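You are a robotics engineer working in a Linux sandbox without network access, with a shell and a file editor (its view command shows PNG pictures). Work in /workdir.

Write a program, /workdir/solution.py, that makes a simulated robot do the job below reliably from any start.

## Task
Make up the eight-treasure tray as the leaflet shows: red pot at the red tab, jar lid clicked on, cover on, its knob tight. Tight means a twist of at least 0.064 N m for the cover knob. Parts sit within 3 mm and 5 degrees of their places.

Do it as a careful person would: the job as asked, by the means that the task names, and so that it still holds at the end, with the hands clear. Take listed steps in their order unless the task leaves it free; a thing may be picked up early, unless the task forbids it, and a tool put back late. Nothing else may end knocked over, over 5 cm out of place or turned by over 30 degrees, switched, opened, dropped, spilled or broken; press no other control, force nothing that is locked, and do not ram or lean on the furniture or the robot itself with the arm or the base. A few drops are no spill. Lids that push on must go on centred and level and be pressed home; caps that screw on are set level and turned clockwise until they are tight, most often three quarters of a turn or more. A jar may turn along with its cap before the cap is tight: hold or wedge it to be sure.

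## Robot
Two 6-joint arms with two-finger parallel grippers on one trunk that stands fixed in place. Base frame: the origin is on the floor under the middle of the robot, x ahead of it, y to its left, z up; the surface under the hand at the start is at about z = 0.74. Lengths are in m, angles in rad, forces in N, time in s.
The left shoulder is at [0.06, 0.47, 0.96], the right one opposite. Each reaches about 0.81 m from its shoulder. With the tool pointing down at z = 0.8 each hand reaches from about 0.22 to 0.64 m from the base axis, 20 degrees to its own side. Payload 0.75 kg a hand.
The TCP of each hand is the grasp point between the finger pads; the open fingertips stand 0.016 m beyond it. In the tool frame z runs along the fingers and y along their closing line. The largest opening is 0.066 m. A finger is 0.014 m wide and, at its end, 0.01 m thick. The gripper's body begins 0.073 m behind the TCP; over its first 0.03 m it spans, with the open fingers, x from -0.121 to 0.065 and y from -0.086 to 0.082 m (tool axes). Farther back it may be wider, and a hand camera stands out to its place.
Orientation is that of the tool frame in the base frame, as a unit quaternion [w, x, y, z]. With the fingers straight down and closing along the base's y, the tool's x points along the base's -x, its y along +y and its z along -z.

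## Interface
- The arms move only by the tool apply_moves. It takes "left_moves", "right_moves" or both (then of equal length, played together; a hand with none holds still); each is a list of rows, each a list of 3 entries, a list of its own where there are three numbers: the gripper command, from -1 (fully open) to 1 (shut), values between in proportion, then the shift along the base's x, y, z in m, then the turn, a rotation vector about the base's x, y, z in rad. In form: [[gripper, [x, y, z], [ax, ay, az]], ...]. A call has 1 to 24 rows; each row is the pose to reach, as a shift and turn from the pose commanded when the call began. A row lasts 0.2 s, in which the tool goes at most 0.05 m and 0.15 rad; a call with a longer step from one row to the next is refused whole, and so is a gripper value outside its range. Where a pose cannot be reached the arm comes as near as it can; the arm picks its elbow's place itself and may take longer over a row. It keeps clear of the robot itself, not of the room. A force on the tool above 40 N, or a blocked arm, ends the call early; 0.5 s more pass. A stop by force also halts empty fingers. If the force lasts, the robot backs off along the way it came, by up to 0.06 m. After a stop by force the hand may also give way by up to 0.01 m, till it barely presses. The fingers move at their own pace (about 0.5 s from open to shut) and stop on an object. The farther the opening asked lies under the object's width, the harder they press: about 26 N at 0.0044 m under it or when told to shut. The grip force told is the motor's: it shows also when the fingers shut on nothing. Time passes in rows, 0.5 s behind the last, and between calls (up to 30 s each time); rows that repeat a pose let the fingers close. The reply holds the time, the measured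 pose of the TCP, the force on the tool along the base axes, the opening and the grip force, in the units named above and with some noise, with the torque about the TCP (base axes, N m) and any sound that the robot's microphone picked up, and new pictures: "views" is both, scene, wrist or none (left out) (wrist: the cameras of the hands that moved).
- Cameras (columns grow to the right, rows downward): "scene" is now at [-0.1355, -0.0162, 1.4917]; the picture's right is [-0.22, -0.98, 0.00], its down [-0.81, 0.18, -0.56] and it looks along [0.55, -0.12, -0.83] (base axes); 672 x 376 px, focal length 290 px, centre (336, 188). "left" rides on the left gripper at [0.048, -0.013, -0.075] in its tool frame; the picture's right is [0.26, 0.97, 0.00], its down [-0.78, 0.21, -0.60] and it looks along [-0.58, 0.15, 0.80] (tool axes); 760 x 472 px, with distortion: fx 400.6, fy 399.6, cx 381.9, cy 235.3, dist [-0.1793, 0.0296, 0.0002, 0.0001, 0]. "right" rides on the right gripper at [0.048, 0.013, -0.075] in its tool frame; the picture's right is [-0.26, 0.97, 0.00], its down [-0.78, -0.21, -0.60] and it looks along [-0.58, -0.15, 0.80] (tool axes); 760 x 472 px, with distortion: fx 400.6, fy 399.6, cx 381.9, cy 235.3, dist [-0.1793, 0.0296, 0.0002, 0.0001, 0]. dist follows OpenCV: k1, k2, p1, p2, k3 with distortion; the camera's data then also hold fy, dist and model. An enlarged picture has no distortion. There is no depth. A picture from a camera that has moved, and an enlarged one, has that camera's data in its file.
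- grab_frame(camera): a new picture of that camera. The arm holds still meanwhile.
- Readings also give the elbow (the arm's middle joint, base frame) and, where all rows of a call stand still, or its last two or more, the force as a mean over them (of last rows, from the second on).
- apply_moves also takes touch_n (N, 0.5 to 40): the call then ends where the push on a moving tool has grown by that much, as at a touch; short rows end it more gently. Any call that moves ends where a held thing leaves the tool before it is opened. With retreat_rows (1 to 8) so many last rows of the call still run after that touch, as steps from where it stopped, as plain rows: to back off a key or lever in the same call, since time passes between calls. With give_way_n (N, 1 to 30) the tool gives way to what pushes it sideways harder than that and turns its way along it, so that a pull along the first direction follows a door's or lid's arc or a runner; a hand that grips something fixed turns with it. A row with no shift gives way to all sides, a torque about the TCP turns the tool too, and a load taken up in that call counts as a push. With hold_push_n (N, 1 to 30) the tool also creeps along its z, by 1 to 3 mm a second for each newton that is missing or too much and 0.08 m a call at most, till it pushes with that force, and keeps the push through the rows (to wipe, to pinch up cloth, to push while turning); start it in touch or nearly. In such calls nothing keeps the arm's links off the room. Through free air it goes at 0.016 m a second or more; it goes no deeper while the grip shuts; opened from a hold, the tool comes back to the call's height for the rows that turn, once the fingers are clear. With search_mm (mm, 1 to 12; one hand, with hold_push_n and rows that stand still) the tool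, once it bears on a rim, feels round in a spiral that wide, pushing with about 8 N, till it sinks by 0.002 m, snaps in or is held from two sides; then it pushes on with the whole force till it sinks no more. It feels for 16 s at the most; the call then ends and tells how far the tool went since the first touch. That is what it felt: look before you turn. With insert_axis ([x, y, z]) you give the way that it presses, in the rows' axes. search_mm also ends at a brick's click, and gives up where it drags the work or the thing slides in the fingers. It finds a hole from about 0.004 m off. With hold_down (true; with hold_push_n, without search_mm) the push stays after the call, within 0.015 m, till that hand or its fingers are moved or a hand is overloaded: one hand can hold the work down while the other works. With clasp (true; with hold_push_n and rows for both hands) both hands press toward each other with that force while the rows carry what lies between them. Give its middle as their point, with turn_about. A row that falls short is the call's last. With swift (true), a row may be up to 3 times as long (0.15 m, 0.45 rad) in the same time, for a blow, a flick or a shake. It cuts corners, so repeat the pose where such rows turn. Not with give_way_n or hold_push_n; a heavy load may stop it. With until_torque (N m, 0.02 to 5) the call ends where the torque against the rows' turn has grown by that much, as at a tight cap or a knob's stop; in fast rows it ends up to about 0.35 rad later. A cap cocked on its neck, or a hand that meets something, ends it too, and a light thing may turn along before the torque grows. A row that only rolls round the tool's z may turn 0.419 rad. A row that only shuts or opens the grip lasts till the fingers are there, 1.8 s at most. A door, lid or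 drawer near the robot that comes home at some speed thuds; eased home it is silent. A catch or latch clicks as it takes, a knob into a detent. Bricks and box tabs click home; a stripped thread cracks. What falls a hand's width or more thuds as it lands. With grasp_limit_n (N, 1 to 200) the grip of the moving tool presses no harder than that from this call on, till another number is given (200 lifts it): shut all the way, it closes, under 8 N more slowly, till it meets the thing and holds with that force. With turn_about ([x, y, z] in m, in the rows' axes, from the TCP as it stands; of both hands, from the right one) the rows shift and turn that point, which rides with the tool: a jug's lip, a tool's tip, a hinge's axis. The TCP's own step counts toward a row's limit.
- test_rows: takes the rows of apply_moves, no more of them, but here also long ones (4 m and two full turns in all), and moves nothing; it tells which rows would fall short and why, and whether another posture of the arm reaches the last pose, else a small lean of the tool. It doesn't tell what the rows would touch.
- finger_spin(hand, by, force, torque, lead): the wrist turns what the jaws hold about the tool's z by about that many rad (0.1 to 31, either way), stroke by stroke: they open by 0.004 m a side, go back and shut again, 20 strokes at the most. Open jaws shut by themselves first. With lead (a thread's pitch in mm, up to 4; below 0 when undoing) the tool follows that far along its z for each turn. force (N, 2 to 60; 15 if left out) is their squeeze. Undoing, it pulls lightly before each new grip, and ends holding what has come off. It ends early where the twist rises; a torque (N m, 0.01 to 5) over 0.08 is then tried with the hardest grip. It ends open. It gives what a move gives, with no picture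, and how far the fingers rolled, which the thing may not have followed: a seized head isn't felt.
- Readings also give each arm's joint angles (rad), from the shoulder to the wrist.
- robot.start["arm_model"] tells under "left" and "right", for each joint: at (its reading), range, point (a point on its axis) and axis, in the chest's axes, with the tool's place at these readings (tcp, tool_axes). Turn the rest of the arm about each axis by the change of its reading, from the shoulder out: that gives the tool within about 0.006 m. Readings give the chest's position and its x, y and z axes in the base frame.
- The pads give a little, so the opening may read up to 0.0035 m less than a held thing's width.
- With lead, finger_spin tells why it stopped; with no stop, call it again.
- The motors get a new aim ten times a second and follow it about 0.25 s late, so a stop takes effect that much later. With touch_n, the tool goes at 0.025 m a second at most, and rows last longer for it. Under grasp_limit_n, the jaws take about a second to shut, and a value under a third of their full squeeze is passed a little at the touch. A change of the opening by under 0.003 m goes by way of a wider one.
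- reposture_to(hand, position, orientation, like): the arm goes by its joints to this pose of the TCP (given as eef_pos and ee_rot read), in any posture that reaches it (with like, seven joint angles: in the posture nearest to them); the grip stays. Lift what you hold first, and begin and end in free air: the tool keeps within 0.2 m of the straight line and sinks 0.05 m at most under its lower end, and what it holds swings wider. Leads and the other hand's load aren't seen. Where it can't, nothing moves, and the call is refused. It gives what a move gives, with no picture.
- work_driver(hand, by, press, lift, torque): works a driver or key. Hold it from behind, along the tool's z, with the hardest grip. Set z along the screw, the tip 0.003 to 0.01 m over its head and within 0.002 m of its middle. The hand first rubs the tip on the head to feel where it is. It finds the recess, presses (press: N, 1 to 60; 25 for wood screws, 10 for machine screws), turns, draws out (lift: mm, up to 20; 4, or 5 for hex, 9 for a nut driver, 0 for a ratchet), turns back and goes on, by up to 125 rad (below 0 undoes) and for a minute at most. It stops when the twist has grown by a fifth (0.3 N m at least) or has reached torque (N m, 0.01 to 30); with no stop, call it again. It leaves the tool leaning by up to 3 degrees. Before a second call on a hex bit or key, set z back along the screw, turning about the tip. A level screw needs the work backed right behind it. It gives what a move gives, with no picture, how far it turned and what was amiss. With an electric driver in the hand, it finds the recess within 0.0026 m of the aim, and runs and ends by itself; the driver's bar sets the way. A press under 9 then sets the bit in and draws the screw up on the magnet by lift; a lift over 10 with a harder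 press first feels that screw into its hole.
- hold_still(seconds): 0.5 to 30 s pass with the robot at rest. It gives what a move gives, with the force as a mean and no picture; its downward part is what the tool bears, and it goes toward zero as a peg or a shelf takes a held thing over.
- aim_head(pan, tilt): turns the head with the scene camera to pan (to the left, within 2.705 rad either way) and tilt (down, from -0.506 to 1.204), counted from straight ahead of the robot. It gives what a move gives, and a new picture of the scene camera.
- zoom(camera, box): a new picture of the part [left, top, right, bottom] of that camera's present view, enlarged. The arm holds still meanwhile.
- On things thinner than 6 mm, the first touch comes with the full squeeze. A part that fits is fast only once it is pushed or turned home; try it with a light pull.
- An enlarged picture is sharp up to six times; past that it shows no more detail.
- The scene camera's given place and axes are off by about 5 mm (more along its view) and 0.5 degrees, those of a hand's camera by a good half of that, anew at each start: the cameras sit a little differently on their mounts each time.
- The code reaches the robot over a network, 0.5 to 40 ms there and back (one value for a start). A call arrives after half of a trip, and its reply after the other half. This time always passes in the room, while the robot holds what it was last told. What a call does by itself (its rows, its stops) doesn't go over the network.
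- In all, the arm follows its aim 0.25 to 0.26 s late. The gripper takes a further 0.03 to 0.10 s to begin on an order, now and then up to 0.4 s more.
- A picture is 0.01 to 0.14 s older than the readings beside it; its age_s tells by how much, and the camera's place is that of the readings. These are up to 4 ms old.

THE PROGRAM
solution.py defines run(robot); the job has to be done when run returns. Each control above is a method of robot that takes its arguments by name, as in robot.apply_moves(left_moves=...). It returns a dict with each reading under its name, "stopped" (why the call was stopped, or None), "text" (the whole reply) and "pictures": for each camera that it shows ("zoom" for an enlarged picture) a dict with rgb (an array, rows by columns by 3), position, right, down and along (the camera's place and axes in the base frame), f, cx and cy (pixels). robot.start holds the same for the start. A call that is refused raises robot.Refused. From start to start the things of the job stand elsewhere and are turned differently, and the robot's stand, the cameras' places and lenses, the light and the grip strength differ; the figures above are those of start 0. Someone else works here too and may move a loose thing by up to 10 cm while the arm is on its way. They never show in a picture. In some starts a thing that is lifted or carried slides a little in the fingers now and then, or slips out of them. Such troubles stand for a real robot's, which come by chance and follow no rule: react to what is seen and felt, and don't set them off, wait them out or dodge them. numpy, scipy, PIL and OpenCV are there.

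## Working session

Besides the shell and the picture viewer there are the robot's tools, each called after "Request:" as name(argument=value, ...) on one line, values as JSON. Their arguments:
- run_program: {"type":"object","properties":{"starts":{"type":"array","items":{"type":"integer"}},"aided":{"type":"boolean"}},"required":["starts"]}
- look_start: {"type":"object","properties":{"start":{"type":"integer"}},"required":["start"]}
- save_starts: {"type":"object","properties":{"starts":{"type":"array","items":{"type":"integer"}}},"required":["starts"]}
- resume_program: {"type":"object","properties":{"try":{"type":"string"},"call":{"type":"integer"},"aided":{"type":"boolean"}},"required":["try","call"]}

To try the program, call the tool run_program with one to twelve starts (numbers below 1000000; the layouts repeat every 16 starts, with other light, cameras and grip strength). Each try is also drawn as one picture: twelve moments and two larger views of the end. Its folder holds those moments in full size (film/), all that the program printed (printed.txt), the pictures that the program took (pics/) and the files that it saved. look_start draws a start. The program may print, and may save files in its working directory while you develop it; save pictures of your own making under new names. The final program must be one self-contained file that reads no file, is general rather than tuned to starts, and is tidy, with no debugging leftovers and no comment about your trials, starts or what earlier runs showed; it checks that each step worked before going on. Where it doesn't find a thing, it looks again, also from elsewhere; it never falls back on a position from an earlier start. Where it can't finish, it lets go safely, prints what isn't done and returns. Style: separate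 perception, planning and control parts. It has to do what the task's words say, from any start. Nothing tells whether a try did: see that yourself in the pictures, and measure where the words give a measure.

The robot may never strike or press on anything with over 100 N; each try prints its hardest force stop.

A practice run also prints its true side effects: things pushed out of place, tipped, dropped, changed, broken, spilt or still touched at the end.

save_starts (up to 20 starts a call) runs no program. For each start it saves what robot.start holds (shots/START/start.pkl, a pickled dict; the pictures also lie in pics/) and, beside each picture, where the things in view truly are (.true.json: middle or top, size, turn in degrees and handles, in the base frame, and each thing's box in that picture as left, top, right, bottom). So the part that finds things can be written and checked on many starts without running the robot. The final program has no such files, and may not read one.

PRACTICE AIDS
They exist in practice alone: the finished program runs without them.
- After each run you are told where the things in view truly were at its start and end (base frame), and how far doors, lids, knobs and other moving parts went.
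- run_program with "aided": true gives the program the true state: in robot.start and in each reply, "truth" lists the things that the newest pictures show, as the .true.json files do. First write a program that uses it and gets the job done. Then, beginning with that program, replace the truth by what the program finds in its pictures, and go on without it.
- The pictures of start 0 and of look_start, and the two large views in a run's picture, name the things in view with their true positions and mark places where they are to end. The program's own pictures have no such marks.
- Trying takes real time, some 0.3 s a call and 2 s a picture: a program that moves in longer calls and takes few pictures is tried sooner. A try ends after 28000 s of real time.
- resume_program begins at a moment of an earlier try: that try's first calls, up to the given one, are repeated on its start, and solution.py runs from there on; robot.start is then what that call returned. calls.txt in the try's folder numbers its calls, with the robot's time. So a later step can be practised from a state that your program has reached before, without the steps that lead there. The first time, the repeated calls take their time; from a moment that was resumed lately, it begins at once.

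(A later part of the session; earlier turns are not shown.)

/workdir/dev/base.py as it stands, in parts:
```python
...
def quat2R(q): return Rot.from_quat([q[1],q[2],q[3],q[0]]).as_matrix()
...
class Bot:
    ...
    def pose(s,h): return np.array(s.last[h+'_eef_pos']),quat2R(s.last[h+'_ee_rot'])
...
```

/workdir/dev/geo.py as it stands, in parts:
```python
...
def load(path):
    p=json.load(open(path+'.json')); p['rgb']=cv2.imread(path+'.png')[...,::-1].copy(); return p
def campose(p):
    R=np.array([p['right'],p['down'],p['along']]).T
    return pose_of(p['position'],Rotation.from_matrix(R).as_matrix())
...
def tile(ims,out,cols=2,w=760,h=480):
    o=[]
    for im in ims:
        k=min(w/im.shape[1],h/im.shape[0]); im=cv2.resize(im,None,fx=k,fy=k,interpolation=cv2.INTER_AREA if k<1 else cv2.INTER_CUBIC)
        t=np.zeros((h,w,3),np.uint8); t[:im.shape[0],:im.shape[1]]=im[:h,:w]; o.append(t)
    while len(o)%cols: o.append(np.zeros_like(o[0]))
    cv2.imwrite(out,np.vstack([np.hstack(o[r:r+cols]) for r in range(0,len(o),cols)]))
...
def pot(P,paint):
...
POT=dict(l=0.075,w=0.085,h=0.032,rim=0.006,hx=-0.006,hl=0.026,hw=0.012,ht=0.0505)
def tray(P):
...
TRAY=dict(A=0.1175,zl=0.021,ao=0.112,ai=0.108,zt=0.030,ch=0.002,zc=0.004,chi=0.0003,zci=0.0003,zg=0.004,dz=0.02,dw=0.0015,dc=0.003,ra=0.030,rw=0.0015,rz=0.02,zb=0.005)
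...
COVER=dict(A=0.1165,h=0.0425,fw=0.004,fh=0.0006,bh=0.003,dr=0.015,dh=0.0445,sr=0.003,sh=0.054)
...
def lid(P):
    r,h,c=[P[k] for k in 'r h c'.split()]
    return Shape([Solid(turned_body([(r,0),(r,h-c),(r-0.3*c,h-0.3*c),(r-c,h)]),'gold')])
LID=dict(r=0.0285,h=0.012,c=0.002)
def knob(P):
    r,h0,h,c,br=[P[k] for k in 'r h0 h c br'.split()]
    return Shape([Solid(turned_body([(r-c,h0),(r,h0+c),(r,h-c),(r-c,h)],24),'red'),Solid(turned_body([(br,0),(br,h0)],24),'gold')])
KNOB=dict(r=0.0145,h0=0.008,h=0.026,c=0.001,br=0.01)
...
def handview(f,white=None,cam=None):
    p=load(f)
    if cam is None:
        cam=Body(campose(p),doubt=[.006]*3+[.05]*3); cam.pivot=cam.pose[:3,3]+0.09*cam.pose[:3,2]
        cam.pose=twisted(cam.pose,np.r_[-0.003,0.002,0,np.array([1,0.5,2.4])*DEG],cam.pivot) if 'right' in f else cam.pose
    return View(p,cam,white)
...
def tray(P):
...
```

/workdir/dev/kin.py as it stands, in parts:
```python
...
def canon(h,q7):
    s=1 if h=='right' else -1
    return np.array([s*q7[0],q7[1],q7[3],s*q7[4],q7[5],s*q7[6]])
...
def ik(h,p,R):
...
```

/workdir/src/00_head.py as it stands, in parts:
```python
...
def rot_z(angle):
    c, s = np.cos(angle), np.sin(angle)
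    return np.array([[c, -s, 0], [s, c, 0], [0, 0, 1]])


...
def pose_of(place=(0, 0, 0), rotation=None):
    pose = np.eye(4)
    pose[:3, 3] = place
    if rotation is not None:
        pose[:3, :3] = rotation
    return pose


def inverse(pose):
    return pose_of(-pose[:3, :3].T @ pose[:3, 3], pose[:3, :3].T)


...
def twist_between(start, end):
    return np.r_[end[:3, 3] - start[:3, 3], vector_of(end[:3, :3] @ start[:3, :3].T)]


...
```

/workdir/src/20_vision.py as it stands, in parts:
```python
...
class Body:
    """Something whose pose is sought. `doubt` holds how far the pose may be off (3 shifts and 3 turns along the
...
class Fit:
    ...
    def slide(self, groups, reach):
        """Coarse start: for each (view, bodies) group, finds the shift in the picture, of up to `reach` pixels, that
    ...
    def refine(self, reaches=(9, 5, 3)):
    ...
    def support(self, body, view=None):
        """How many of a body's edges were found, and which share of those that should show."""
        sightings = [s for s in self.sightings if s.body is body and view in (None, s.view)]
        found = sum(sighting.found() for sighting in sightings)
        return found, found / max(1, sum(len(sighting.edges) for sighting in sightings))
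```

View /workdir/tmp/a.png

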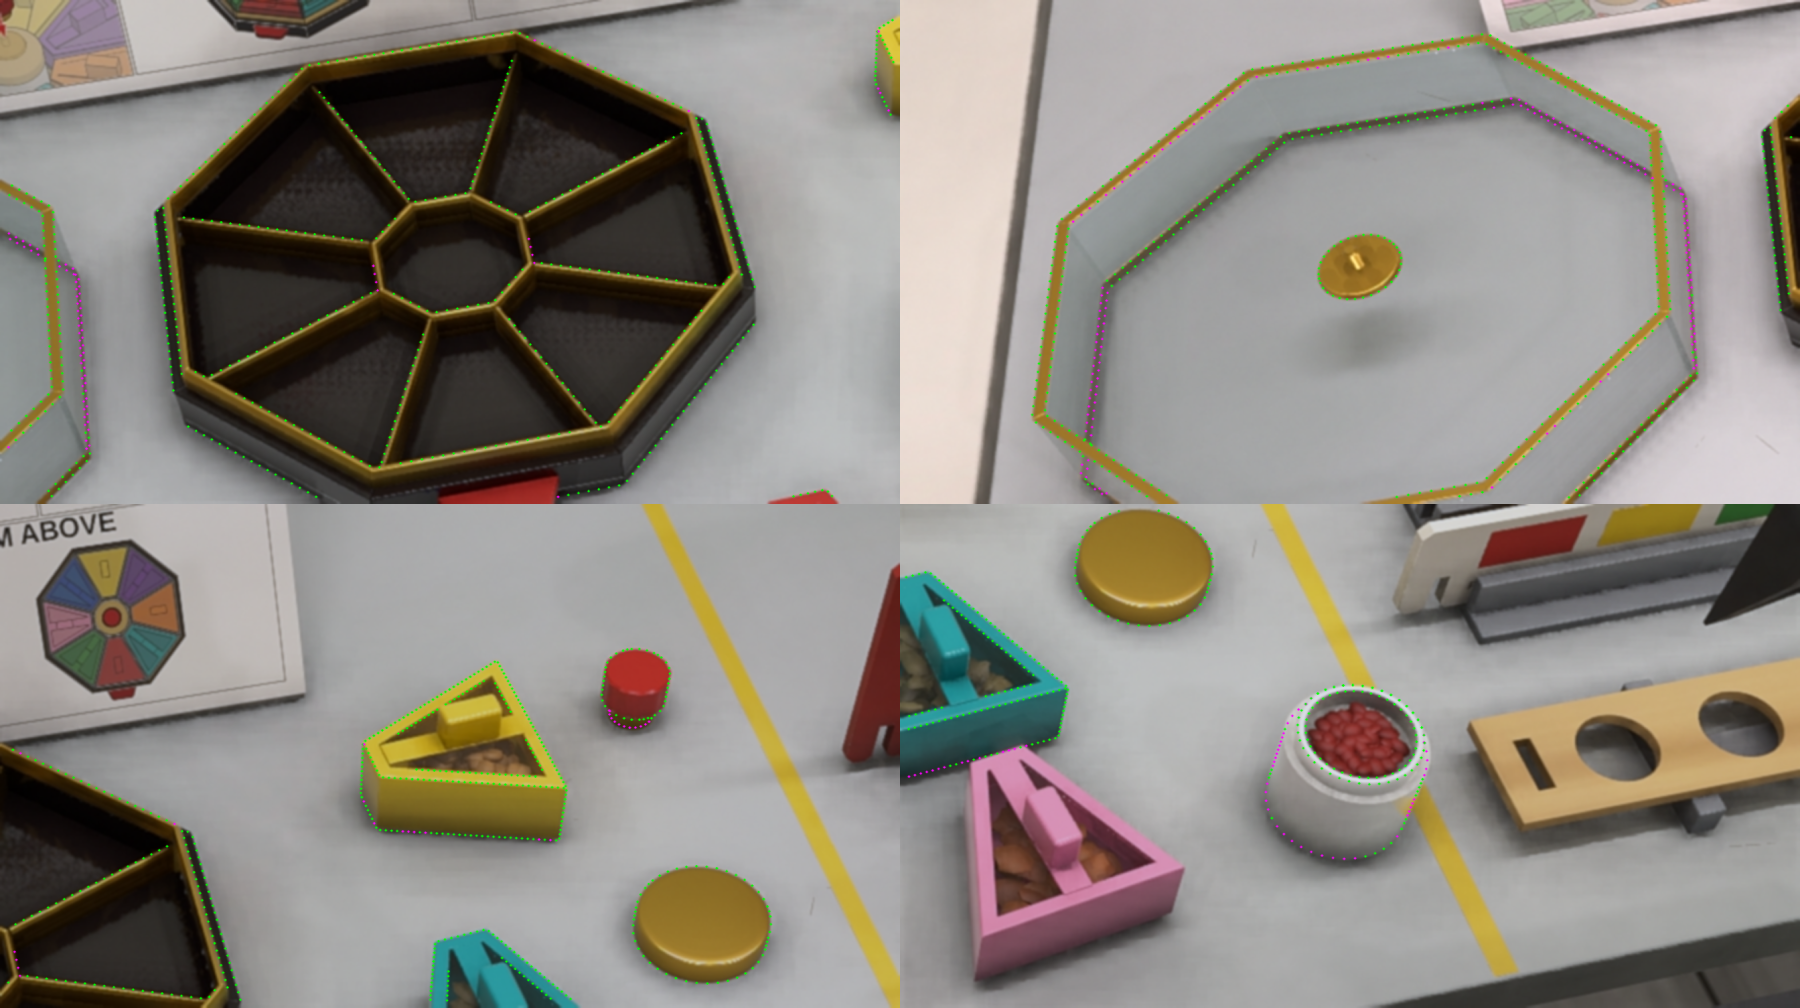

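```bash
cd /workdir; cat >> dev/geo.py <<'EOF'
POT.update(l=0.074,w=0.0837,h=0.032,ht=0.0495,hx=-0.0075,hl=0.024)
TRAY.update(A=0.1175,zl=0.020,ao=0.1126,ai=0.1085,zt=0.0286,dz=0.0198,dw=0.0015,ra=0.0305,rw=0.0016,rz=0.0198)
COVER.update(A=0.1166,h=0.0423,dr=0.0153,dh=0.044,sh=0.053)
EOF
cat > dev/g4.py <<'EOF'
exec(open('/workdir/dev/geo.py').read())
sys.path.insert(0,'dev'); import kin
from base import quat2R
T={t['name']:t for t in json.load(open('shots/0/pics/000_scene.true.json'))['things']}
def body(n,sh,dyaw=90,dx=0):
    t=T[n]; return Body(pose_of([t['centre'][0]+dx,t['centre'][1],0.74],rot_z((t['yaw']+dyaw)*DEG)),sh)
cols='red teal orange purple yellow blue green pink'.split()
pots=[body(c+' snack pot',pot(POT,c)) for c in cols]
t=body('lacquer tray',tray(TRAY),dx=0.008); l=body('jar lid',lid(LID)); k=body('cover knob',knob(KNOB))
L=pickle.load(open('runs/005_start0/log.pkl','rb'))
files=sorted(glob.glob('runs/005_start0/pics/*_right.json')+glob.glob('runs/005_start0/pics/*_left.json'))
files=[f[:-5] for f in files if '/000_' not in f]
recs=[(tag[3:],r) for tag,r,cmd in L if tag.startswith('go') and r.get('pictures')]
out=[]
for f,(h,r) in zip(files,recs):
    v=handview(f); c0=campose(load(f))
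    assert np.allclose(c0[:3,3],r['pictures'][h]['position'])
    bs=pots+[t,l,k]
    fit=Fit([v],bs).slide([(v,bs)],48).refine((12,9,5,3))
    tool=pose_of(r[h+'_eef_pos'],quat2R(r[h+'_ee_rot']))
    true=v.camera.pose@inverse(c0)@tool
    e=twist_between(tool,true); q=kin.canon(h,r[h+'_joint angles'])
    qt=kin.ik(h,true[:3,3],true[:3,:3]); qr=kin.ik(h,tool[:3,3],tool[:3,:3])
    n=sum(fit.support(b)[0] for b in bs)
    print(f[-9:],n,'mm',e[:3]*1e3,'deg',e[3:]/DEG,'q',q,'dq',None if qt is None else np.round((qt-qr)*1e3))
    out.append((h,q,tool,true,v.camera.spread,n))
pickle.dump(out,open('tmp/g4.pkl','wb'))
EOF
time OMP_NUM_THREADS=1 python3 dev/g4.py
```

```text
005_right 957 mm [ 0.27  4.51 -0.96] deg [ 1.63 -1.85  1.4 ] q [ 0.66  0.29  2.01  0.38  0.8  -1.52] dq [  7.  -6.  18.  25. -45. -50.]
009_right 455 mm [-6.13  4.6  -3.56] deg [ 1.85 -0.52  2.29] q [ 0.9   0.37  1.78 -0.17  0.94 -1.97] dq [ 11. -13.  36.  11. -59. -28.]
013_right 624 mm [-2.72  3.56 -5.16] deg [2.18 0.76 2.29] q [ 0.99  0.5   1.58 -0.17  1.36 -0.52] dq [  1.  -8.  25.  19. -49. -44.]
018_right 793 mm [-4.52 -1.34 -2.56] deg [1.95 0.64 2.38] q [ 1.08  0.57  1.5  -0.18  1.18  2.21] dq [ -2. -26.  51.  19. -58. -45.]
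022_right 1091 mm [-0.41  4.05 -2.22] deg [ 1.97 -1.36  2.31] q [ 0.56  0.5   1.16  0.09  1.46 -1.01] dq [  0. -18.  40.  19. -56. -48.]
025_right 336 mm [2.43 2.87 2.05] deg [ 1.14 -1.27  1.77] q [ 0.81  0.55  1.57 -0.    0.67  0.02] dq [ -3.  -5.   9.  18. -34. -47.]
028_right 353 mm [1.37 1.9  0.43] deg [ 1.15 -0.25  2.32] q [ 0.93  0.69  1.36 -0.27  0.81  0.73] dq [ -8.  -8.  16.  24. -38. -55.]
032_right 594 mm [-2.07  0.13 -0.78] deg [0.82 0.66 2.62] q [ 1.18  0.7   1.44 -0.54  0.91  1.49] dq [ -5. -17.  33.  12. -47. -41.]
037_right 670 mm [1.19 5.3  0.34] deg [ 1.67 -1.23  1.85] q [ 0.72  0.71  1.34  0.18  0.99 -0.94] dq [  2.  -4.  10.  19. -35. -46.]
043_right 532 mm [ 0.32  0.49 -0.37] deg [ 0.64 -0.78  2.04] q [ 0.55 -0.22  2.6  -0.2   0.58  0.69] dq [ -9.  -9.  13.  13. -28. -52.]
049_right 117 mm [-7.63 -0.95 -3.85] deg [2.09 0.09 2.07] q [ 0.66  0.46  1.8  -0.32  1.26  2.56] dq [  2. -30.  57.  11. -60. -30.]
055_right 299 mm [-0.51  0.28 -4.25] deg [ 1.99 -1.48  1.66] q [0.29 0.22 1.98 0.12 1.35 0.24] dq [ -6. -12.  27.  13. -44. -51.]
060_right 203 mm [-3.71 -0.89 -2.89] deg [0.75 0.86 2.17] q [ 0.63  0.6   1.55 -0.39  1.13  2.05] dq [ -3. -11.  28.  11. -28. -41.]
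065_right 169 mm [ 3.71 -0.8  -3.56] deg [ 1.79 -0.46  2.87] q [ 0.23  0.81  0.98 -0.01  1.51 -0.12] dq [-10.   5.   0.  19. -21. -65.]
069_right 785 mm [ 0.89  2.48 -1.07] deg [ 1.81 -0.96  2.24] q [ 0.83  0.42  1.49 -0.    1.06  0.04] dq [ -5. -11.  26.  20. -49. -52.]
071_right 781 mm [ 1.11  2.59 -1.49] deg [ 1.82 -0.97  2.24] q [ 0.83  0.42  1.49 -0.    1.05  0.04] dq [ -5. -10.  26.  21. -50. -53.]
072_right 782 mm [ 1.04  2.53 -1.69] deg [ 1.81 -0.95  2.23] q [ 0.83  0.42  1.49 -0.    1.06  0.04] dq [ -5. -10.  26.  21. -51. -53.]
073_right 787 mm [ 1.06  2.31 -1.44] deg [ 1.81 -0.99  2.24] q [0.83 0.43 1.49 0.   1.06 0.04] dq [ -5. -11.  27.  20. -51. -53.]
074_right 784 mm [ 0.92  2.4  -1.35] deg [ 1.84 -0.98  2.24] q [0.83 0.43 1.48 0.   1.06 0.04] dq [ -5. -11.  28.  20. -51. -53.]
075_right 775 mm [ 0.79  2.61 -1.36] deg [ 1.79 -0.99  2.23] q [0.82 0.43 1.47 0.   1.07 0.04] dq [ -4. -11.  27.  20. -51. -51.]
076_right 748 mm [ 0.57  2.57 -1.37] deg [ 1.83 -0.99  2.26] q [0.82 0.44 1.46 0.   1.07 0.03] dq [ -4. -11.  28.  21. -51. -52.]
077_right 749 mm [ 0.73  2.47 -1.32] deg [ 1.83 -1.    2.24] q [0.82 0.44 1.46 0.   1.07 0.03] dq [ -5. -12.  28.  21. -51. -52.]
078_right 750 mm [ 0.81  2.49 -1.32] deg [ 1.83 -1.    2.24] q [0.82 0.44 1.46 0.   1.07 0.03] dq [ -5. -11.  28.  21. -51. -52.]
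080_right 753 mm [ 0.95  2.46 -1.49] deg [ 1.82 -1.    2.25] q [0.82 0.44 1.47 0.   1.06 0.03] dq [ -5. -11.  28.  20. -51. -53.]
081_right 741 mm [ 1.24  2.68 -0.9 ] deg [ 1.86 -1.04  2.23] q [0.82 0.44 1.47 0.   1.06 0.03] dq [ -5. -11.  26.  20. -51. -52.]
082_right 754 mm [ 0.86  2.4  -1.4 ] deg [ 1.84 -0.97  2.25] q [0.82 0.44 1.48 0.   1.06 0.04] dq [ -5. -11.  28.  21. -51. -53.]
083_right 771 mm [ 0.84  2.44 -1.18] deg [ 1.84 -0.99  2.24] q [0.83 0.44 1.48 0.   1.06 0.04] dq [ -5. -11.  27.  20. -51. -52.]
084_right 775 mm [ 0.95  2.74 -1.22] deg [ 1.82 -0.96  2.23] q [0.83 0.44 1.48 0.   1.06 0.04] dq [ -4. -10.  25.  20. -49. -52.]
085_right 776 mm [ 1.07  2.6  -1.46] deg [ 1.84 -0.96  2.22] q [0.83 0.44 1.48 0.   1.06 0.05] dq [ -5. -10.  26.  20. -51. -52.]
086_right 785 mm [ 0.89  2.51 -1.43] deg [ 1.82 -0.98  2.23] q [0.83 0.44 1.48 0.   1.06 0.05] dq [ -5. -11.  27.  20. -51. -52.]
087_right 809 mm [ 0.96  2.48 -1.45] deg [ 1.83 -0.96  2.23] q [0.84 0.44 1.47 0.   1.06 0.05] dq [ -5. -11.  27.  20. -51. -52.]
089_right 806 mm [ 0.85  2.79 -1.53] deg [ 1.83 -0.93  2.24] q [ 0.84  0.44  1.46 -0.    1.07  0.06] dq [ -4. -10.  26.  21. -51. -52.]
090_right 794 mm [ 0.96  2.76 -1.29] deg [ 1.81 -0.93  2.25] q [ 0.84  0.44  1.46 -0.    1.07  0.06] dq [ -5. -10.  26.  20. -50. -52.]
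091_right 791 mm [ 1.04  2.72 -1.23] deg [ 1.82 -0.93  2.26] q [ 0.84  0.44  1.46 -0.    1.07  0.06] dq [ -5. -10.  25.  20. -49. -52.]
092_right 785 mm [ 1.14  2.84 -1.06] deg [ 1.83 -0.95  2.25] q [ 0.84  0.44  1.46 -0.    1.07  0.06] dq [ -5. -10.  25.  20. -49. -52.]
093_right 786 mm [ 1.11  2.69 -1.04] deg [ 1.83 -0.94  2.24] q [ 0.84  0.44  1.46 -0.    1.07  0.06] dq [ -5. -10.  25.  20. -49. -52.]
094_right 822 mm [ 0.69  2.25 -1.34] deg [ 1.84 -0.94  2.24] q [ 0.84  0.44  1.47 -0.    1.06  0.06] dq [ -5. -12.  29.  20. -51. -52.]
095_right 804 mm [ 0.95  2.69 -1.36] deg [ 1.83 -0.93  2.23] q [ 0.84  0.44  1.48 -0.    1.06  0.06] dq [ -5. -10.  26.  20. -50. -52.]
096_right 809 mm [ 0.79  2.73 -1.45] deg [ 1.83 -0.92  2.23] q [ 0.84  0.44  1.49 -0.    1.06  0.05] dq [ -4. -10.  26.  20. -50. -52.]
098_right 801 mm [ 0.7   2.35 -1.29] deg [ 1.83 -0.94  2.25] q [ 0.84  0.44  1.49 -0.    1.06  0.05] dq [ -5. -11.  28.  20. -51. -52.]
099_right 797 mm [ 0.94  2.6  -1.45] deg [ 1.86 -0.96  2.23] q [ 0.84  0.44  1.49 -0.    1.06  0.05] dq [ -5. -11.  27.  20. -51. -52.]
100_right 805 mm [ 0.8   2.27 -1.28] deg [ 1.84 -0.91  2.22] q [ 0.84  0.43  1.49 -0.    1.07  0.05] dq [ -5. -11.  27.  20. -50. -52.]
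101_right 807 mm [ 1.06  2.51 -1.23] deg [ 1.85 -0.93  2.23] q [ 0.84  0.43  1.49 -0.    1.07  0.05] dq [ -5. -11.  26.  20. -50. -52.]
102_right 809 mm [ 0.55  2.37 -1.35] deg [ 1.84 -0.92  2.25] q [ 0.84  0.43  1.48 -0.    1.08  0.05] dq [ -4. -12.  28.  19. -50. -51.]
103_right 809 mm [ 0.66  2.39 -1.41] deg [ 1.87 -0.93  2.25] q [ 0.84  0.43  1.48 -0.    1.09  0.05] dq [ -5. -12.  28.  20. -51. -52.]
104_right 815 mm [ 0.74  2.43 -1.42] deg [ 1.86 -0.93  2.25] q [ 0.84  0.43  1.48 -0.    1.09  0.05] dq [ -5. -12.  28.  20. -51. -52.]
105_right 813 mm [ 0.77  2.71 -1.39] deg [ 1.84 -0.92  2.24] q [ 0.84  0.43  1.48 -0.    1.08  0.05] dq [ -4. -11.  26.  20. -50. -51.]
106_right 812 mm [ 0.86  2.41 -1.35] deg [ 1.84 -0.92  2.26] q [ 0.84  0.43  1.48 -0.    1.07  0.05] dq [ -5. -11.  27.  20. -50. -52.]
108_right 808 mm [ 0.91  2.4  -1.28] deg [ 1.83 -0.96  2.25] q [ 0.84  0.43  1.48 -0.    1.07  0.05] dq [ -5. -11.  27.  20. -50. -52.]
109_right 811 mm [ 0.64  2.48 -1.2 ] deg [ 1.84 -0.97  2.24] q [ 0.84  0.43  1.48 -0.    1.06  0.05] dq [ -4. -12.  28.  20. -51. -51.]
110_right 809 mm [ 0.87  2.29 -1.22] deg [ 1.83 -0.94  2.22] q [ 0.84  0.43  1.49 -0.    1.06  0.05] dq [ -5. -11.  27.  20. -51. -52.]
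/115_left 31 mm [-0.41 -2.17 -1.46] deg [-0.67  0.17  2.  ] q [-0.47  0.55  1.52 -0.02  1.06 -0.12] dq [  0.   2.   2. -13.  -7. -28.]
/118_left 620 mm [ 0.95  0.73 -3.1 ] deg [-1.13  0.6   1.13] q [-0.56  0.29  1.29 -0.05  1.76 -0.22] dq [ 14.  -0.  11. -23. -13.  -5.]
/119_left 1525 mm [ 0.12 -1.69 -4.89] deg [-1.36  0.67  1.26] q [-0.36  0.29  1.27  0.14  1.69  1.22] dq [  9.   7.   5. -28.  -7. -14.]
/122_left 791 mm [ 2.53 -3.3  -2.15] deg [-1.28  0.69  1.71] q [-0.53  0.2   2.23 -0.45  0.46  0.9 ] dq [  4.  15.  -7. -48.  -6.  14.]
/126_left 989 mm [ 0.93 -2.56 -1.06] deg [-1.04  1.11  1.43] q [-0.71  0.48  1.43 -0.17  1.02  0.59] dq [  6.   9.  -9. -25.   1. -12.]
real	0m29.206s
user	0m29.562s
sys	0m0.697s
```

```bash
cd /workdir; cat > dev/g5.py <<'EOF'
exec(open('/workdir/dev/geo.py').read())
sys.path.insert(0,'dev')
from base import quat2R
for h in ('right','left'):
    Ms=[];K=[]
    for s in range(16):
        d=pickle.load(open(f'shots/{s}/start.pkl','rb')); p=d['pictures'][h]
        M=inverse(pose_of(d[h+'_eef_pos'],quat2R(d[h+'_ee_rot'])))@campose(p); Ms.append(M); K.append([p['f'],p['fy'],p['cx'],p['cy'],p['dist'][0]*100,p['rgb'].shape[1],d[h+'_finger_gap']*1e3])
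        if s<6: print(h,s,M[:3,3]*1e3,M[:3,2],K[-1])
    print(np.std([M[:3,3] for M in Ms],0)*1e3)
ims=[]
for s in (0,1,2,4,9,11):
    ims.append(cv2.imread(f'shots/{s}/pics/000_right.png'))
tile([(255*(i/255.)**0.6).astype(np.uint8) for i in ims],'tmp/a.png',3,600,375)
for s in range(16):
    p=pickle.load(open(f'shots/{s}/start.pkl','rb'))['pictures']['scene']
    print(s,p['position'],p['f'],p['rgb'].shape,'dist' in p)
EOF
python3 dev/g5.py
```

```text
right 0 [ 47.32  12.8  -73.27] [-0.58 -0.15  0.8 ] [400.6, 399.6, 381.9, 235.3, np.float64(-17.93), 760, 65.9]
right 1 [ 48.16  12.51 -73.69] [-0.58 -0.15  0.8 ] [400.6, 399.6, 381.9, 235.3, np.float64(-17.93), 760, 66.10000000000001]
right 2 [ 48.87  12.71 -73.29] [-0.58 -0.15  0.8 ] [400.6, 399.6, 381.9, 235.3, np.float64(-17.93), 760, 65.8]
right 3 [ 48.63  12.5  -73.44] [-0.58 -0.15  0.8 ] [400.6, 399.6, 381.9, 235.3, np.float64(-17.93), 760, 65.60000000000001]
right 4 [ 48.65  12.46 -73.36] [-0.58 -0.15  0.8 ] [400.6, 399.6, 381.9, 235.3, np.float64(-17.93), 760, 66.0]
right 5 [ 48.2   13.31 -73.15] [-0.58 -0.15  0.8 ] [400.6, 399.6, 381.9, 235.3, np.float64(-17.93), 760, 65.9]
[0.6  0.38 0.21]
left 0 [ 48.55 -11.75 -74.64] [-0.58  0.15  0.8 ] [400.6, 399.6, 381.9, 235.3, np.float64(-17.93), 760, 66.10000000000001]
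left 1 [ 47.74 -12.94 -74.58] [-0.58  0.15  0.8 ] [400.6, 399.6, 381.9, 235.3, np.float64(-17.93), 760, 66.19999999999999]
left 2 [ 48.22 -13.64 -74.98] [-0.58  0.15  0.8 ] [400.6, 399.6, 381.9, 235.3, np.float64(-17.93), 760, 65.9]
left 3 [ 48.56 -13.7  -74.41] [-0.58  0.15  0.8 ] [400.6, 399.6, 381.9, 235.3, np.float64(-17.93), 760, 66.10000000000001]
left 4 [ 48.41 -13.39 -74.5 ] [-0.58  0.15  0.8 ] [400.6, 399.6, 381.9, 235.3, np.float64(-17.93), 760, 65.9]
left 5 [ 49.09 -12.7  -74.59] [-0.58  0.15  0.8 ] [400.6, 399.6, 381.9, 235.3, np.float64(-17.93), 760, 66.10000000000001]
[0.5  0.73 0.16]
0 [-0.14 -0.02  1.49] 290.4 (376, 672, 3) False
1 [-0.14 -0.01  1.49] 238.6 (376, 672, 3) False
2 [-0.12 -0.    1.5 ] 249.1 (376, 672, 3) False
3 [-0.13 -0.01  1.49] 266.7 (376, 672, 3) False
4 [-0.12  0.02  1.51] 242.6 (376, 672, 3) False
5 [-0.12 -0.01  1.51] 258.5 (376, 672, 3) False
6 [-0.13  0.02  1.49] 273.3 (376, 672, 3) False
7 [-0.13 -0.    1.49] 249.8 (376, 672, 3) False
8 [-0.13  0.    1.5 ] 233.2 (376, 672, 3) False
9 [-0.13  0.02  1.5 ] 285.9 (376, 672, 3) False
10 [-0.13 -0.    1.49] 280.6 (376, 672, 3) False
11 [-0.13  0.01  1.5 ] 246.0 (376, 672, 3) False
12 [-0.14 -0.01  1.49] 233.2 (376, 672, 3) False
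13 [-0.12 -0.01  1.51] 249.0 (376, 672, 3) False
14 [-0.13 -0.02  1.49] 256.3 (376, 672, 3) False
15 [-0.12 -0.02  1.51] 242.0 (376, 672, 3) False
```

View /workdir/tmp/a.png

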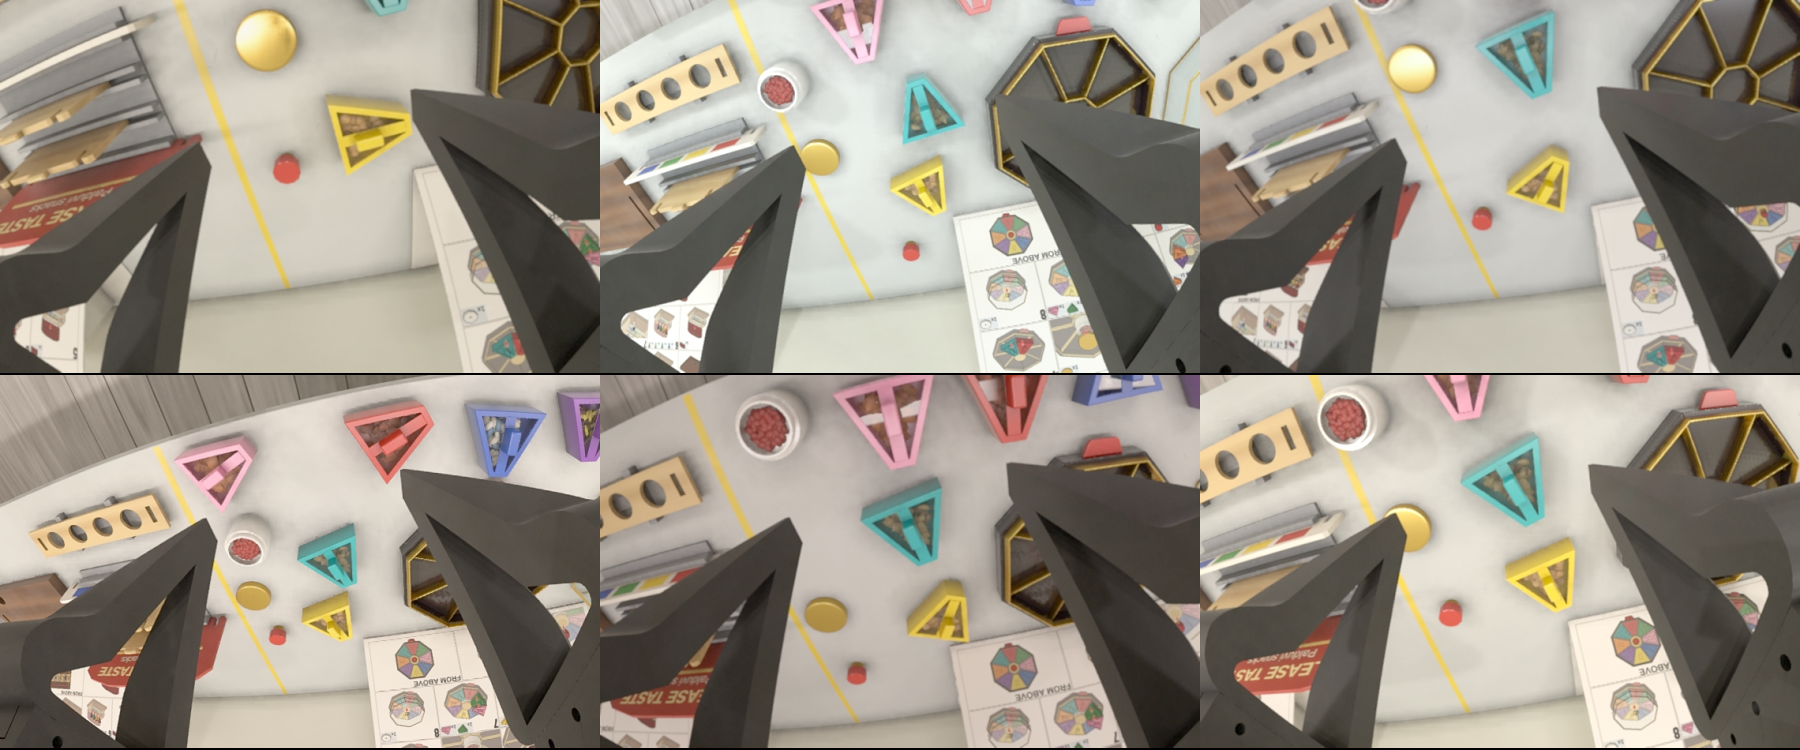

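```bash
cd /workdir; ls -la . src dev tmp runs; cat src/00_head.py src/10_shapes.py
```

```text
.:
total 44
drwxr-xr-x  9 agent agent 4096 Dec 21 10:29 .
drwxr-xr-x 22 root  root  4096 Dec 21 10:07 ..
drwxr-xr-x  2 agent agent 4096 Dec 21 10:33 dev
drwxr-xr-x  2 agent agent 4096 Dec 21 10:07 pics
drwxr-xr-x  6 agent agent 4096 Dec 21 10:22 runs
drwxr-xr-x 18 agent agent 4096 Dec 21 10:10 shots
-rw-r--r--  1 agent agent 7380 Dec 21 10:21 solution.py
drwxr-xr-x  2 agent agent 4096 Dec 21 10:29 src
drwxr-xr-x  3 agent agent 4096 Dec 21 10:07 start0
drwxr-xr-x  2 agent agent 4096 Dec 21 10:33 tmp

dev:
total 68
drwxr-xr-x 2 agent agent 4096 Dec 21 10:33 .
drwxr-xr-x 9 agent agent 4096 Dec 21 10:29 ..
-rw-r--r-- 1 agent agent 2789 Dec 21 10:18 base.py
-rw-r--r-- 1 agent agent 1525 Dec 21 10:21 base2.py
-rw-r--r-- 1 agent agent  552 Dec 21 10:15 e2.py
-rw-r--r-- 1 agent agent 1450 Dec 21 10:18 e3.py
-rw-r--r-- 1 agent agent 1652 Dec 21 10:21 e4.py
-rw-r--r-- 1 agent agent  591 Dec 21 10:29 g1.py
-rw-r--r-- 1 agent agent 1065 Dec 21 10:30 g2.py
-rw-r--r-- 1 agent agent 2111 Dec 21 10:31 g3.py
-rw-r--r-- 1 agent agent 1533 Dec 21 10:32 g4.py
-rw-r--r-- 1 agent agent  854 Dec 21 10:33 g5.py
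-rw-r--r-- 1 agent agent 8681 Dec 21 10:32 geo.py
-rw-r--r-- 1 agent agent 1414 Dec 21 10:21 kin.py
-rw-r--r-- 1 agent agent  898 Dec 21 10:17 mont.py

runs:
total 24
drwxr-xr-x 6 agent agent 4096 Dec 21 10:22 .
drwxr-xr-x 9 agent agent 4096 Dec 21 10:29 ..
drwxr-xr-x 4 agent agent 4096 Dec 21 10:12 002_start0
drwxr-xr-x 4 agent agent 4096 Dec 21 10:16 003_start0
drwxr-xr-x 4 agent agent 4096 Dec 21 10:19 004_start0
drwxr-xr-x 4 agent agent 4096 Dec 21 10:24 005_start0

src:
total 36
drwxr-xr-x 2 agent agent  4096 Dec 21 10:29 .
drwxr-xr-x 9 agent agent  4096 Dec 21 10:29 ..
-rw-r--r-- 1 agent agent  2636 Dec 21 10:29 00_head.py
-rw-r--r-- 1 agent agent  5349 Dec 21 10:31 10_shapes.py
-rw-r--r-- 1 agent agent 15315 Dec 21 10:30 20_vision.py

tmp:
total 11812
drwxr-xr-x 2 agent agent    4096 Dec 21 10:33 .
drwxr-xr-x 9 agent agent    4096 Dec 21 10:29 ..
-rw-r--r-- 1 agent agent 1792789 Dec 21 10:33 a.png
-rw-r--r-- 1 agent agent 3043231 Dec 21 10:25 b.png
-rw-r--r-- 1 agent agent 1266066 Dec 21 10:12 c.png
-rw-r--r-- 1 agent agent   27553 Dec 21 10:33 g4.pkl
-rw-r--r-- 1 agent agent 2967807 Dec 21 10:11 m0.png
-rw-r--r-- 1 agent agent 2981823 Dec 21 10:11 m1.png
"""Makes up the eight-treasure tray: jar, lid, eight pots, cover and knob, in the leaflet's order.

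Parts of this file: geometry, models of the things, perception, planning, control and the job itself.
Poses are 4 x 4 matrices in the base frame; lengths are in m and angles in rad.
"""
import itertools

import cv2
import numpy as np
from scipy.spatial import ConvexHull
from scipy.spatial.transform import Rotation

DEG = np.pi / 180
UP = np.array([0.0, 0.0, 1.0])


class Trouble(Exception):
    """A step cannot be done."""


# ======================================================================================================
# Geometry
# ======================================================================================================

def rot_x(angle):
    c, s = np.cos(angle), np.sin(angle)
    return np.array([[1, 0, 0], [0, c, -s], [0, s, c]])


def rot_y(angle):
    c, s = np.cos(angle), np.sin(angle)
    return np.array([[c, 0, s], [0, 1, 0], [-s, 0, c]])


def rot_z(angle):
    c, s = np.cos(angle), np.sin(angle)
    return np.array([[c, -s, 0], [s, c, 0], [0, 0, 1]])


def rot_of(vector):
    return cv2.Rodrigues(np.asarray(vector, float))[0]


def vector_of(rotation):
    return Rotation.from_matrix(rotation).as_rotvec()


def pose_of(place=(0, 0, 0), rotation=None):
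    pose = np.eye(4)
    pose[:3, 3] = place
    if rotation is not None:
        pose[:3, :3] = rotation
    return pose


def inverse(pose):
    return pose_of(-pose[:3, :3].T @ pose[:3, 3], pose[:3, :3].T)


def carry(pose, points):
    """Points of a pose's own frame, in the frame that the pose is given in."""
    return np.asarray(points) @ pose[:3, :3].T + pose[:3, 3]


def shifted(pose, shift):
    return pose_of(pose[:3, 3] + shift, pose[:3, :3])


def raised(pose, height):
    return shifted(pose, height * UP)


def twisted(pose, twist, pivot):
    """A pose after a shift (twist[:3]) and a turn about a pivot (twist[3:]), both along the base axes."""
    turn = rot_of(twist[3:])
    return pose_of(pivot + twist[:3] + turn @ (pose[:3, 3] - pivot), turn @ pose[:3, :3])


def twist_between(start, end):
    return np.r_[end[:3, 3] - start[:3, 3], vector_of(end[:3, :3] @ start[:3, :3].T)]


def yaw_of(pose):
    return np.arctan2(pose[1, 0] - pose[0, 1], pose[0, 0] + pose[1, 1])


def tilt_of(pose):
    return np.arccos(np.clip(pose[2, 2], -1, 1))


def wrapped(angle, period=2 * np.pi):
    return (angle + period / 2) % period - period / 2


def unit(vectors):
    return vectors / np.maximum(np.linalg.norm(vectors, axis=-1, keepdims=True), 1e-12)


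def length(vector):
    return float(np.linalg.norm(vector))


# ======================================================================================================
# Models: convex solids, with the edges by which they show in a picture
# ======================================================================================================

def along_edge(start, end, spacing):
    count = max(1, int(length(end - start) / spacing))
    return start + np.outer((np.arange(count) + 0.5) / count, end - start)


class Solid:
    """A convex body. With a paint, its outline is looked for; without one it only hides what is behind it."""

    def __init__(self, corners, paint=None, shows=None, spacing=0.0025):
        self.corners = np.asarray(corners, float)
        self.paint = paint
        hull = ConvexHull(self.corners)
        self.planes = hull.equations[np.unique(hull.equations.round(6) + 0.0, axis=0, return_index=True)[1]]
        self.centre = (self.corners.min(axis=0) + self.corners.max(axis=0)) / 2
        self.radius = np.linalg.norm(self.corners - self.centre, axis=1).max()
        rows = []
        for face, neighbours in enumerate(hull.neighbors if paint else []):
            for other in neighbours[neighbours > face]:
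                normals = hull.equations[[face, other], :3]
                start, end = self.corners[np.intersect1d(hull.simplices[face], hull.simplices[other])]
                if normals[0] @ normals[1] < 0.99999 and (shows is None or shows(start, end)):
                    rows += [[point, unit(end - start), *normals] for point in along_edge(start, end, spacing)]
        self.edges = np.array(rows).reshape(-1, 4, 3)

    def outline(self, eye):
        """Point, direction and inward direction of the edges that bound the solid as seen from an eye."""
        facing = np.einsum("nkj,nj->nk", self.edges[:, 2:], eye - self.edges[:, 0])
        edges = self.edges[facing[:, 0] * facing[:, 1] < 0]
        return np.stack([edges[:, 0], edges[:, 1], -unit(edges[:, 2] + edges[:, 3])], axis=1)

    def cuts(self, starts, ends, margin=0.0):
        """Which of the straight lines from starts to ends pass through the solid, grown by a margin."""
        ends = np.broadcast_to(ends, starts.shape)
        run = ends - starts
        share = np.clip(np.einsum("nj,nj->n", self.centre - starts, run) / np.einsum("nj,nj->n", run, run), 0, 1)
        near = np.linalg.norm(starts + share[:, None] * run - self.centre, axis=1) < self.radius + abs(margin)
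        if near.any():
            height = starts[near] @ self.planes[:, :3].T + self.planes[:, 3] - margin
            slope = run[near] @ self.planes[:, :3].T
            slope[np.abs(slope) < 1e-12] = 1e-12
            crossing = -height / slope
            enter = np.where(slope < 0, crossing, 0).max(axis=1)
            leave = np.where(slope > 0, crossing, 1).min(axis=1)
            near[near] = np.maximum(enter, 0) < np.minimum(leave, 1)
        return near

    def distance(self, points):
        """How far points lie outside the solid, at the least; below 0 inside."""
        return (points @ self.planes[:, :3].T + self.planes[:, 3]).max(axis=1)


class Border:
    """The border of a level face that is lighter than what lies next to it.

    The corners run counterclockwise round the face as seen from above. With `fold`, the face ends at a wall that
    goes down, and the border counts only where that wall is in sight.
    """

    def __init__(self, corners, paint, fold=False, closed=True, spacing=0.0025):
        corners = np.asarray(corners, float)
        pairs = zip(corners, np.roll(corners, -1, axis=0) if closed else corners[1:])
        self.edges = np.array([[point, unit(end - start), np.cross(UP, unit(end - start))]
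                               for start, end in pairs for point in along_edge(start, end, spacing)])
        self.paint, self.fold = paint, fold

    def outline(self, eye):
        sight = unit(eye - self.edges[:, 0])
        shown = sight[:, 2] > 0.12
        if self.fold:
            shown &= np.einsum("nj,nj->n", sight, self.edges[:, 2]) < -0.15
        return self.edges[shown]


class Shape:
    def __init__(self, solids, borders=(), clear=False):
        self.solids, self.borders, self.clear = list(solids), list(borders), clear
        self.corners = np.vstack([solid.corners for solid in self.solids])
        self.middle = (self.corners.min(axis=0) + self.corners.max(axis=0)) / 2
        self.radius = np.linalg.norm(self.corners - self.middle, axis=1).max()


def ring(radius, z, count=40):
    angles = np.arange(count) * 2 * np.pi / count
    return np.stack([radius * np.cos(angles), radius * np.sin(angles), np.full(count, z)], axis=1)


def octagon(apothem, z):
    return ring(apothem / np.cos(np.pi / 8), z, 8) @ rot_z(np.pi / 8).T


def turned_body(profile, count=40):
    return np.vstack([ring(radius, z, count) for radius, z in profile])


def box(xs, ys, zs):
    return np.array(list(itertools.product(xs, ys, zs)), float)


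def octagon_walls(section, paint, shown_above=-1.0):
    """The eight sides of an octagonal ring with a convex section of (apothem, z) corners."""
    side = np.array([[a, sign * a * np.tan(np.pi / 8), z] for a, z in section for sign in (-1, 1)])
    return [Solid(side @ rot_z(k * np.pi / 4).T, paint, lambda a, b: length(a - b) > 0.02 and a[2] > shown_above, 0.004)
            for k in range(8)]
```

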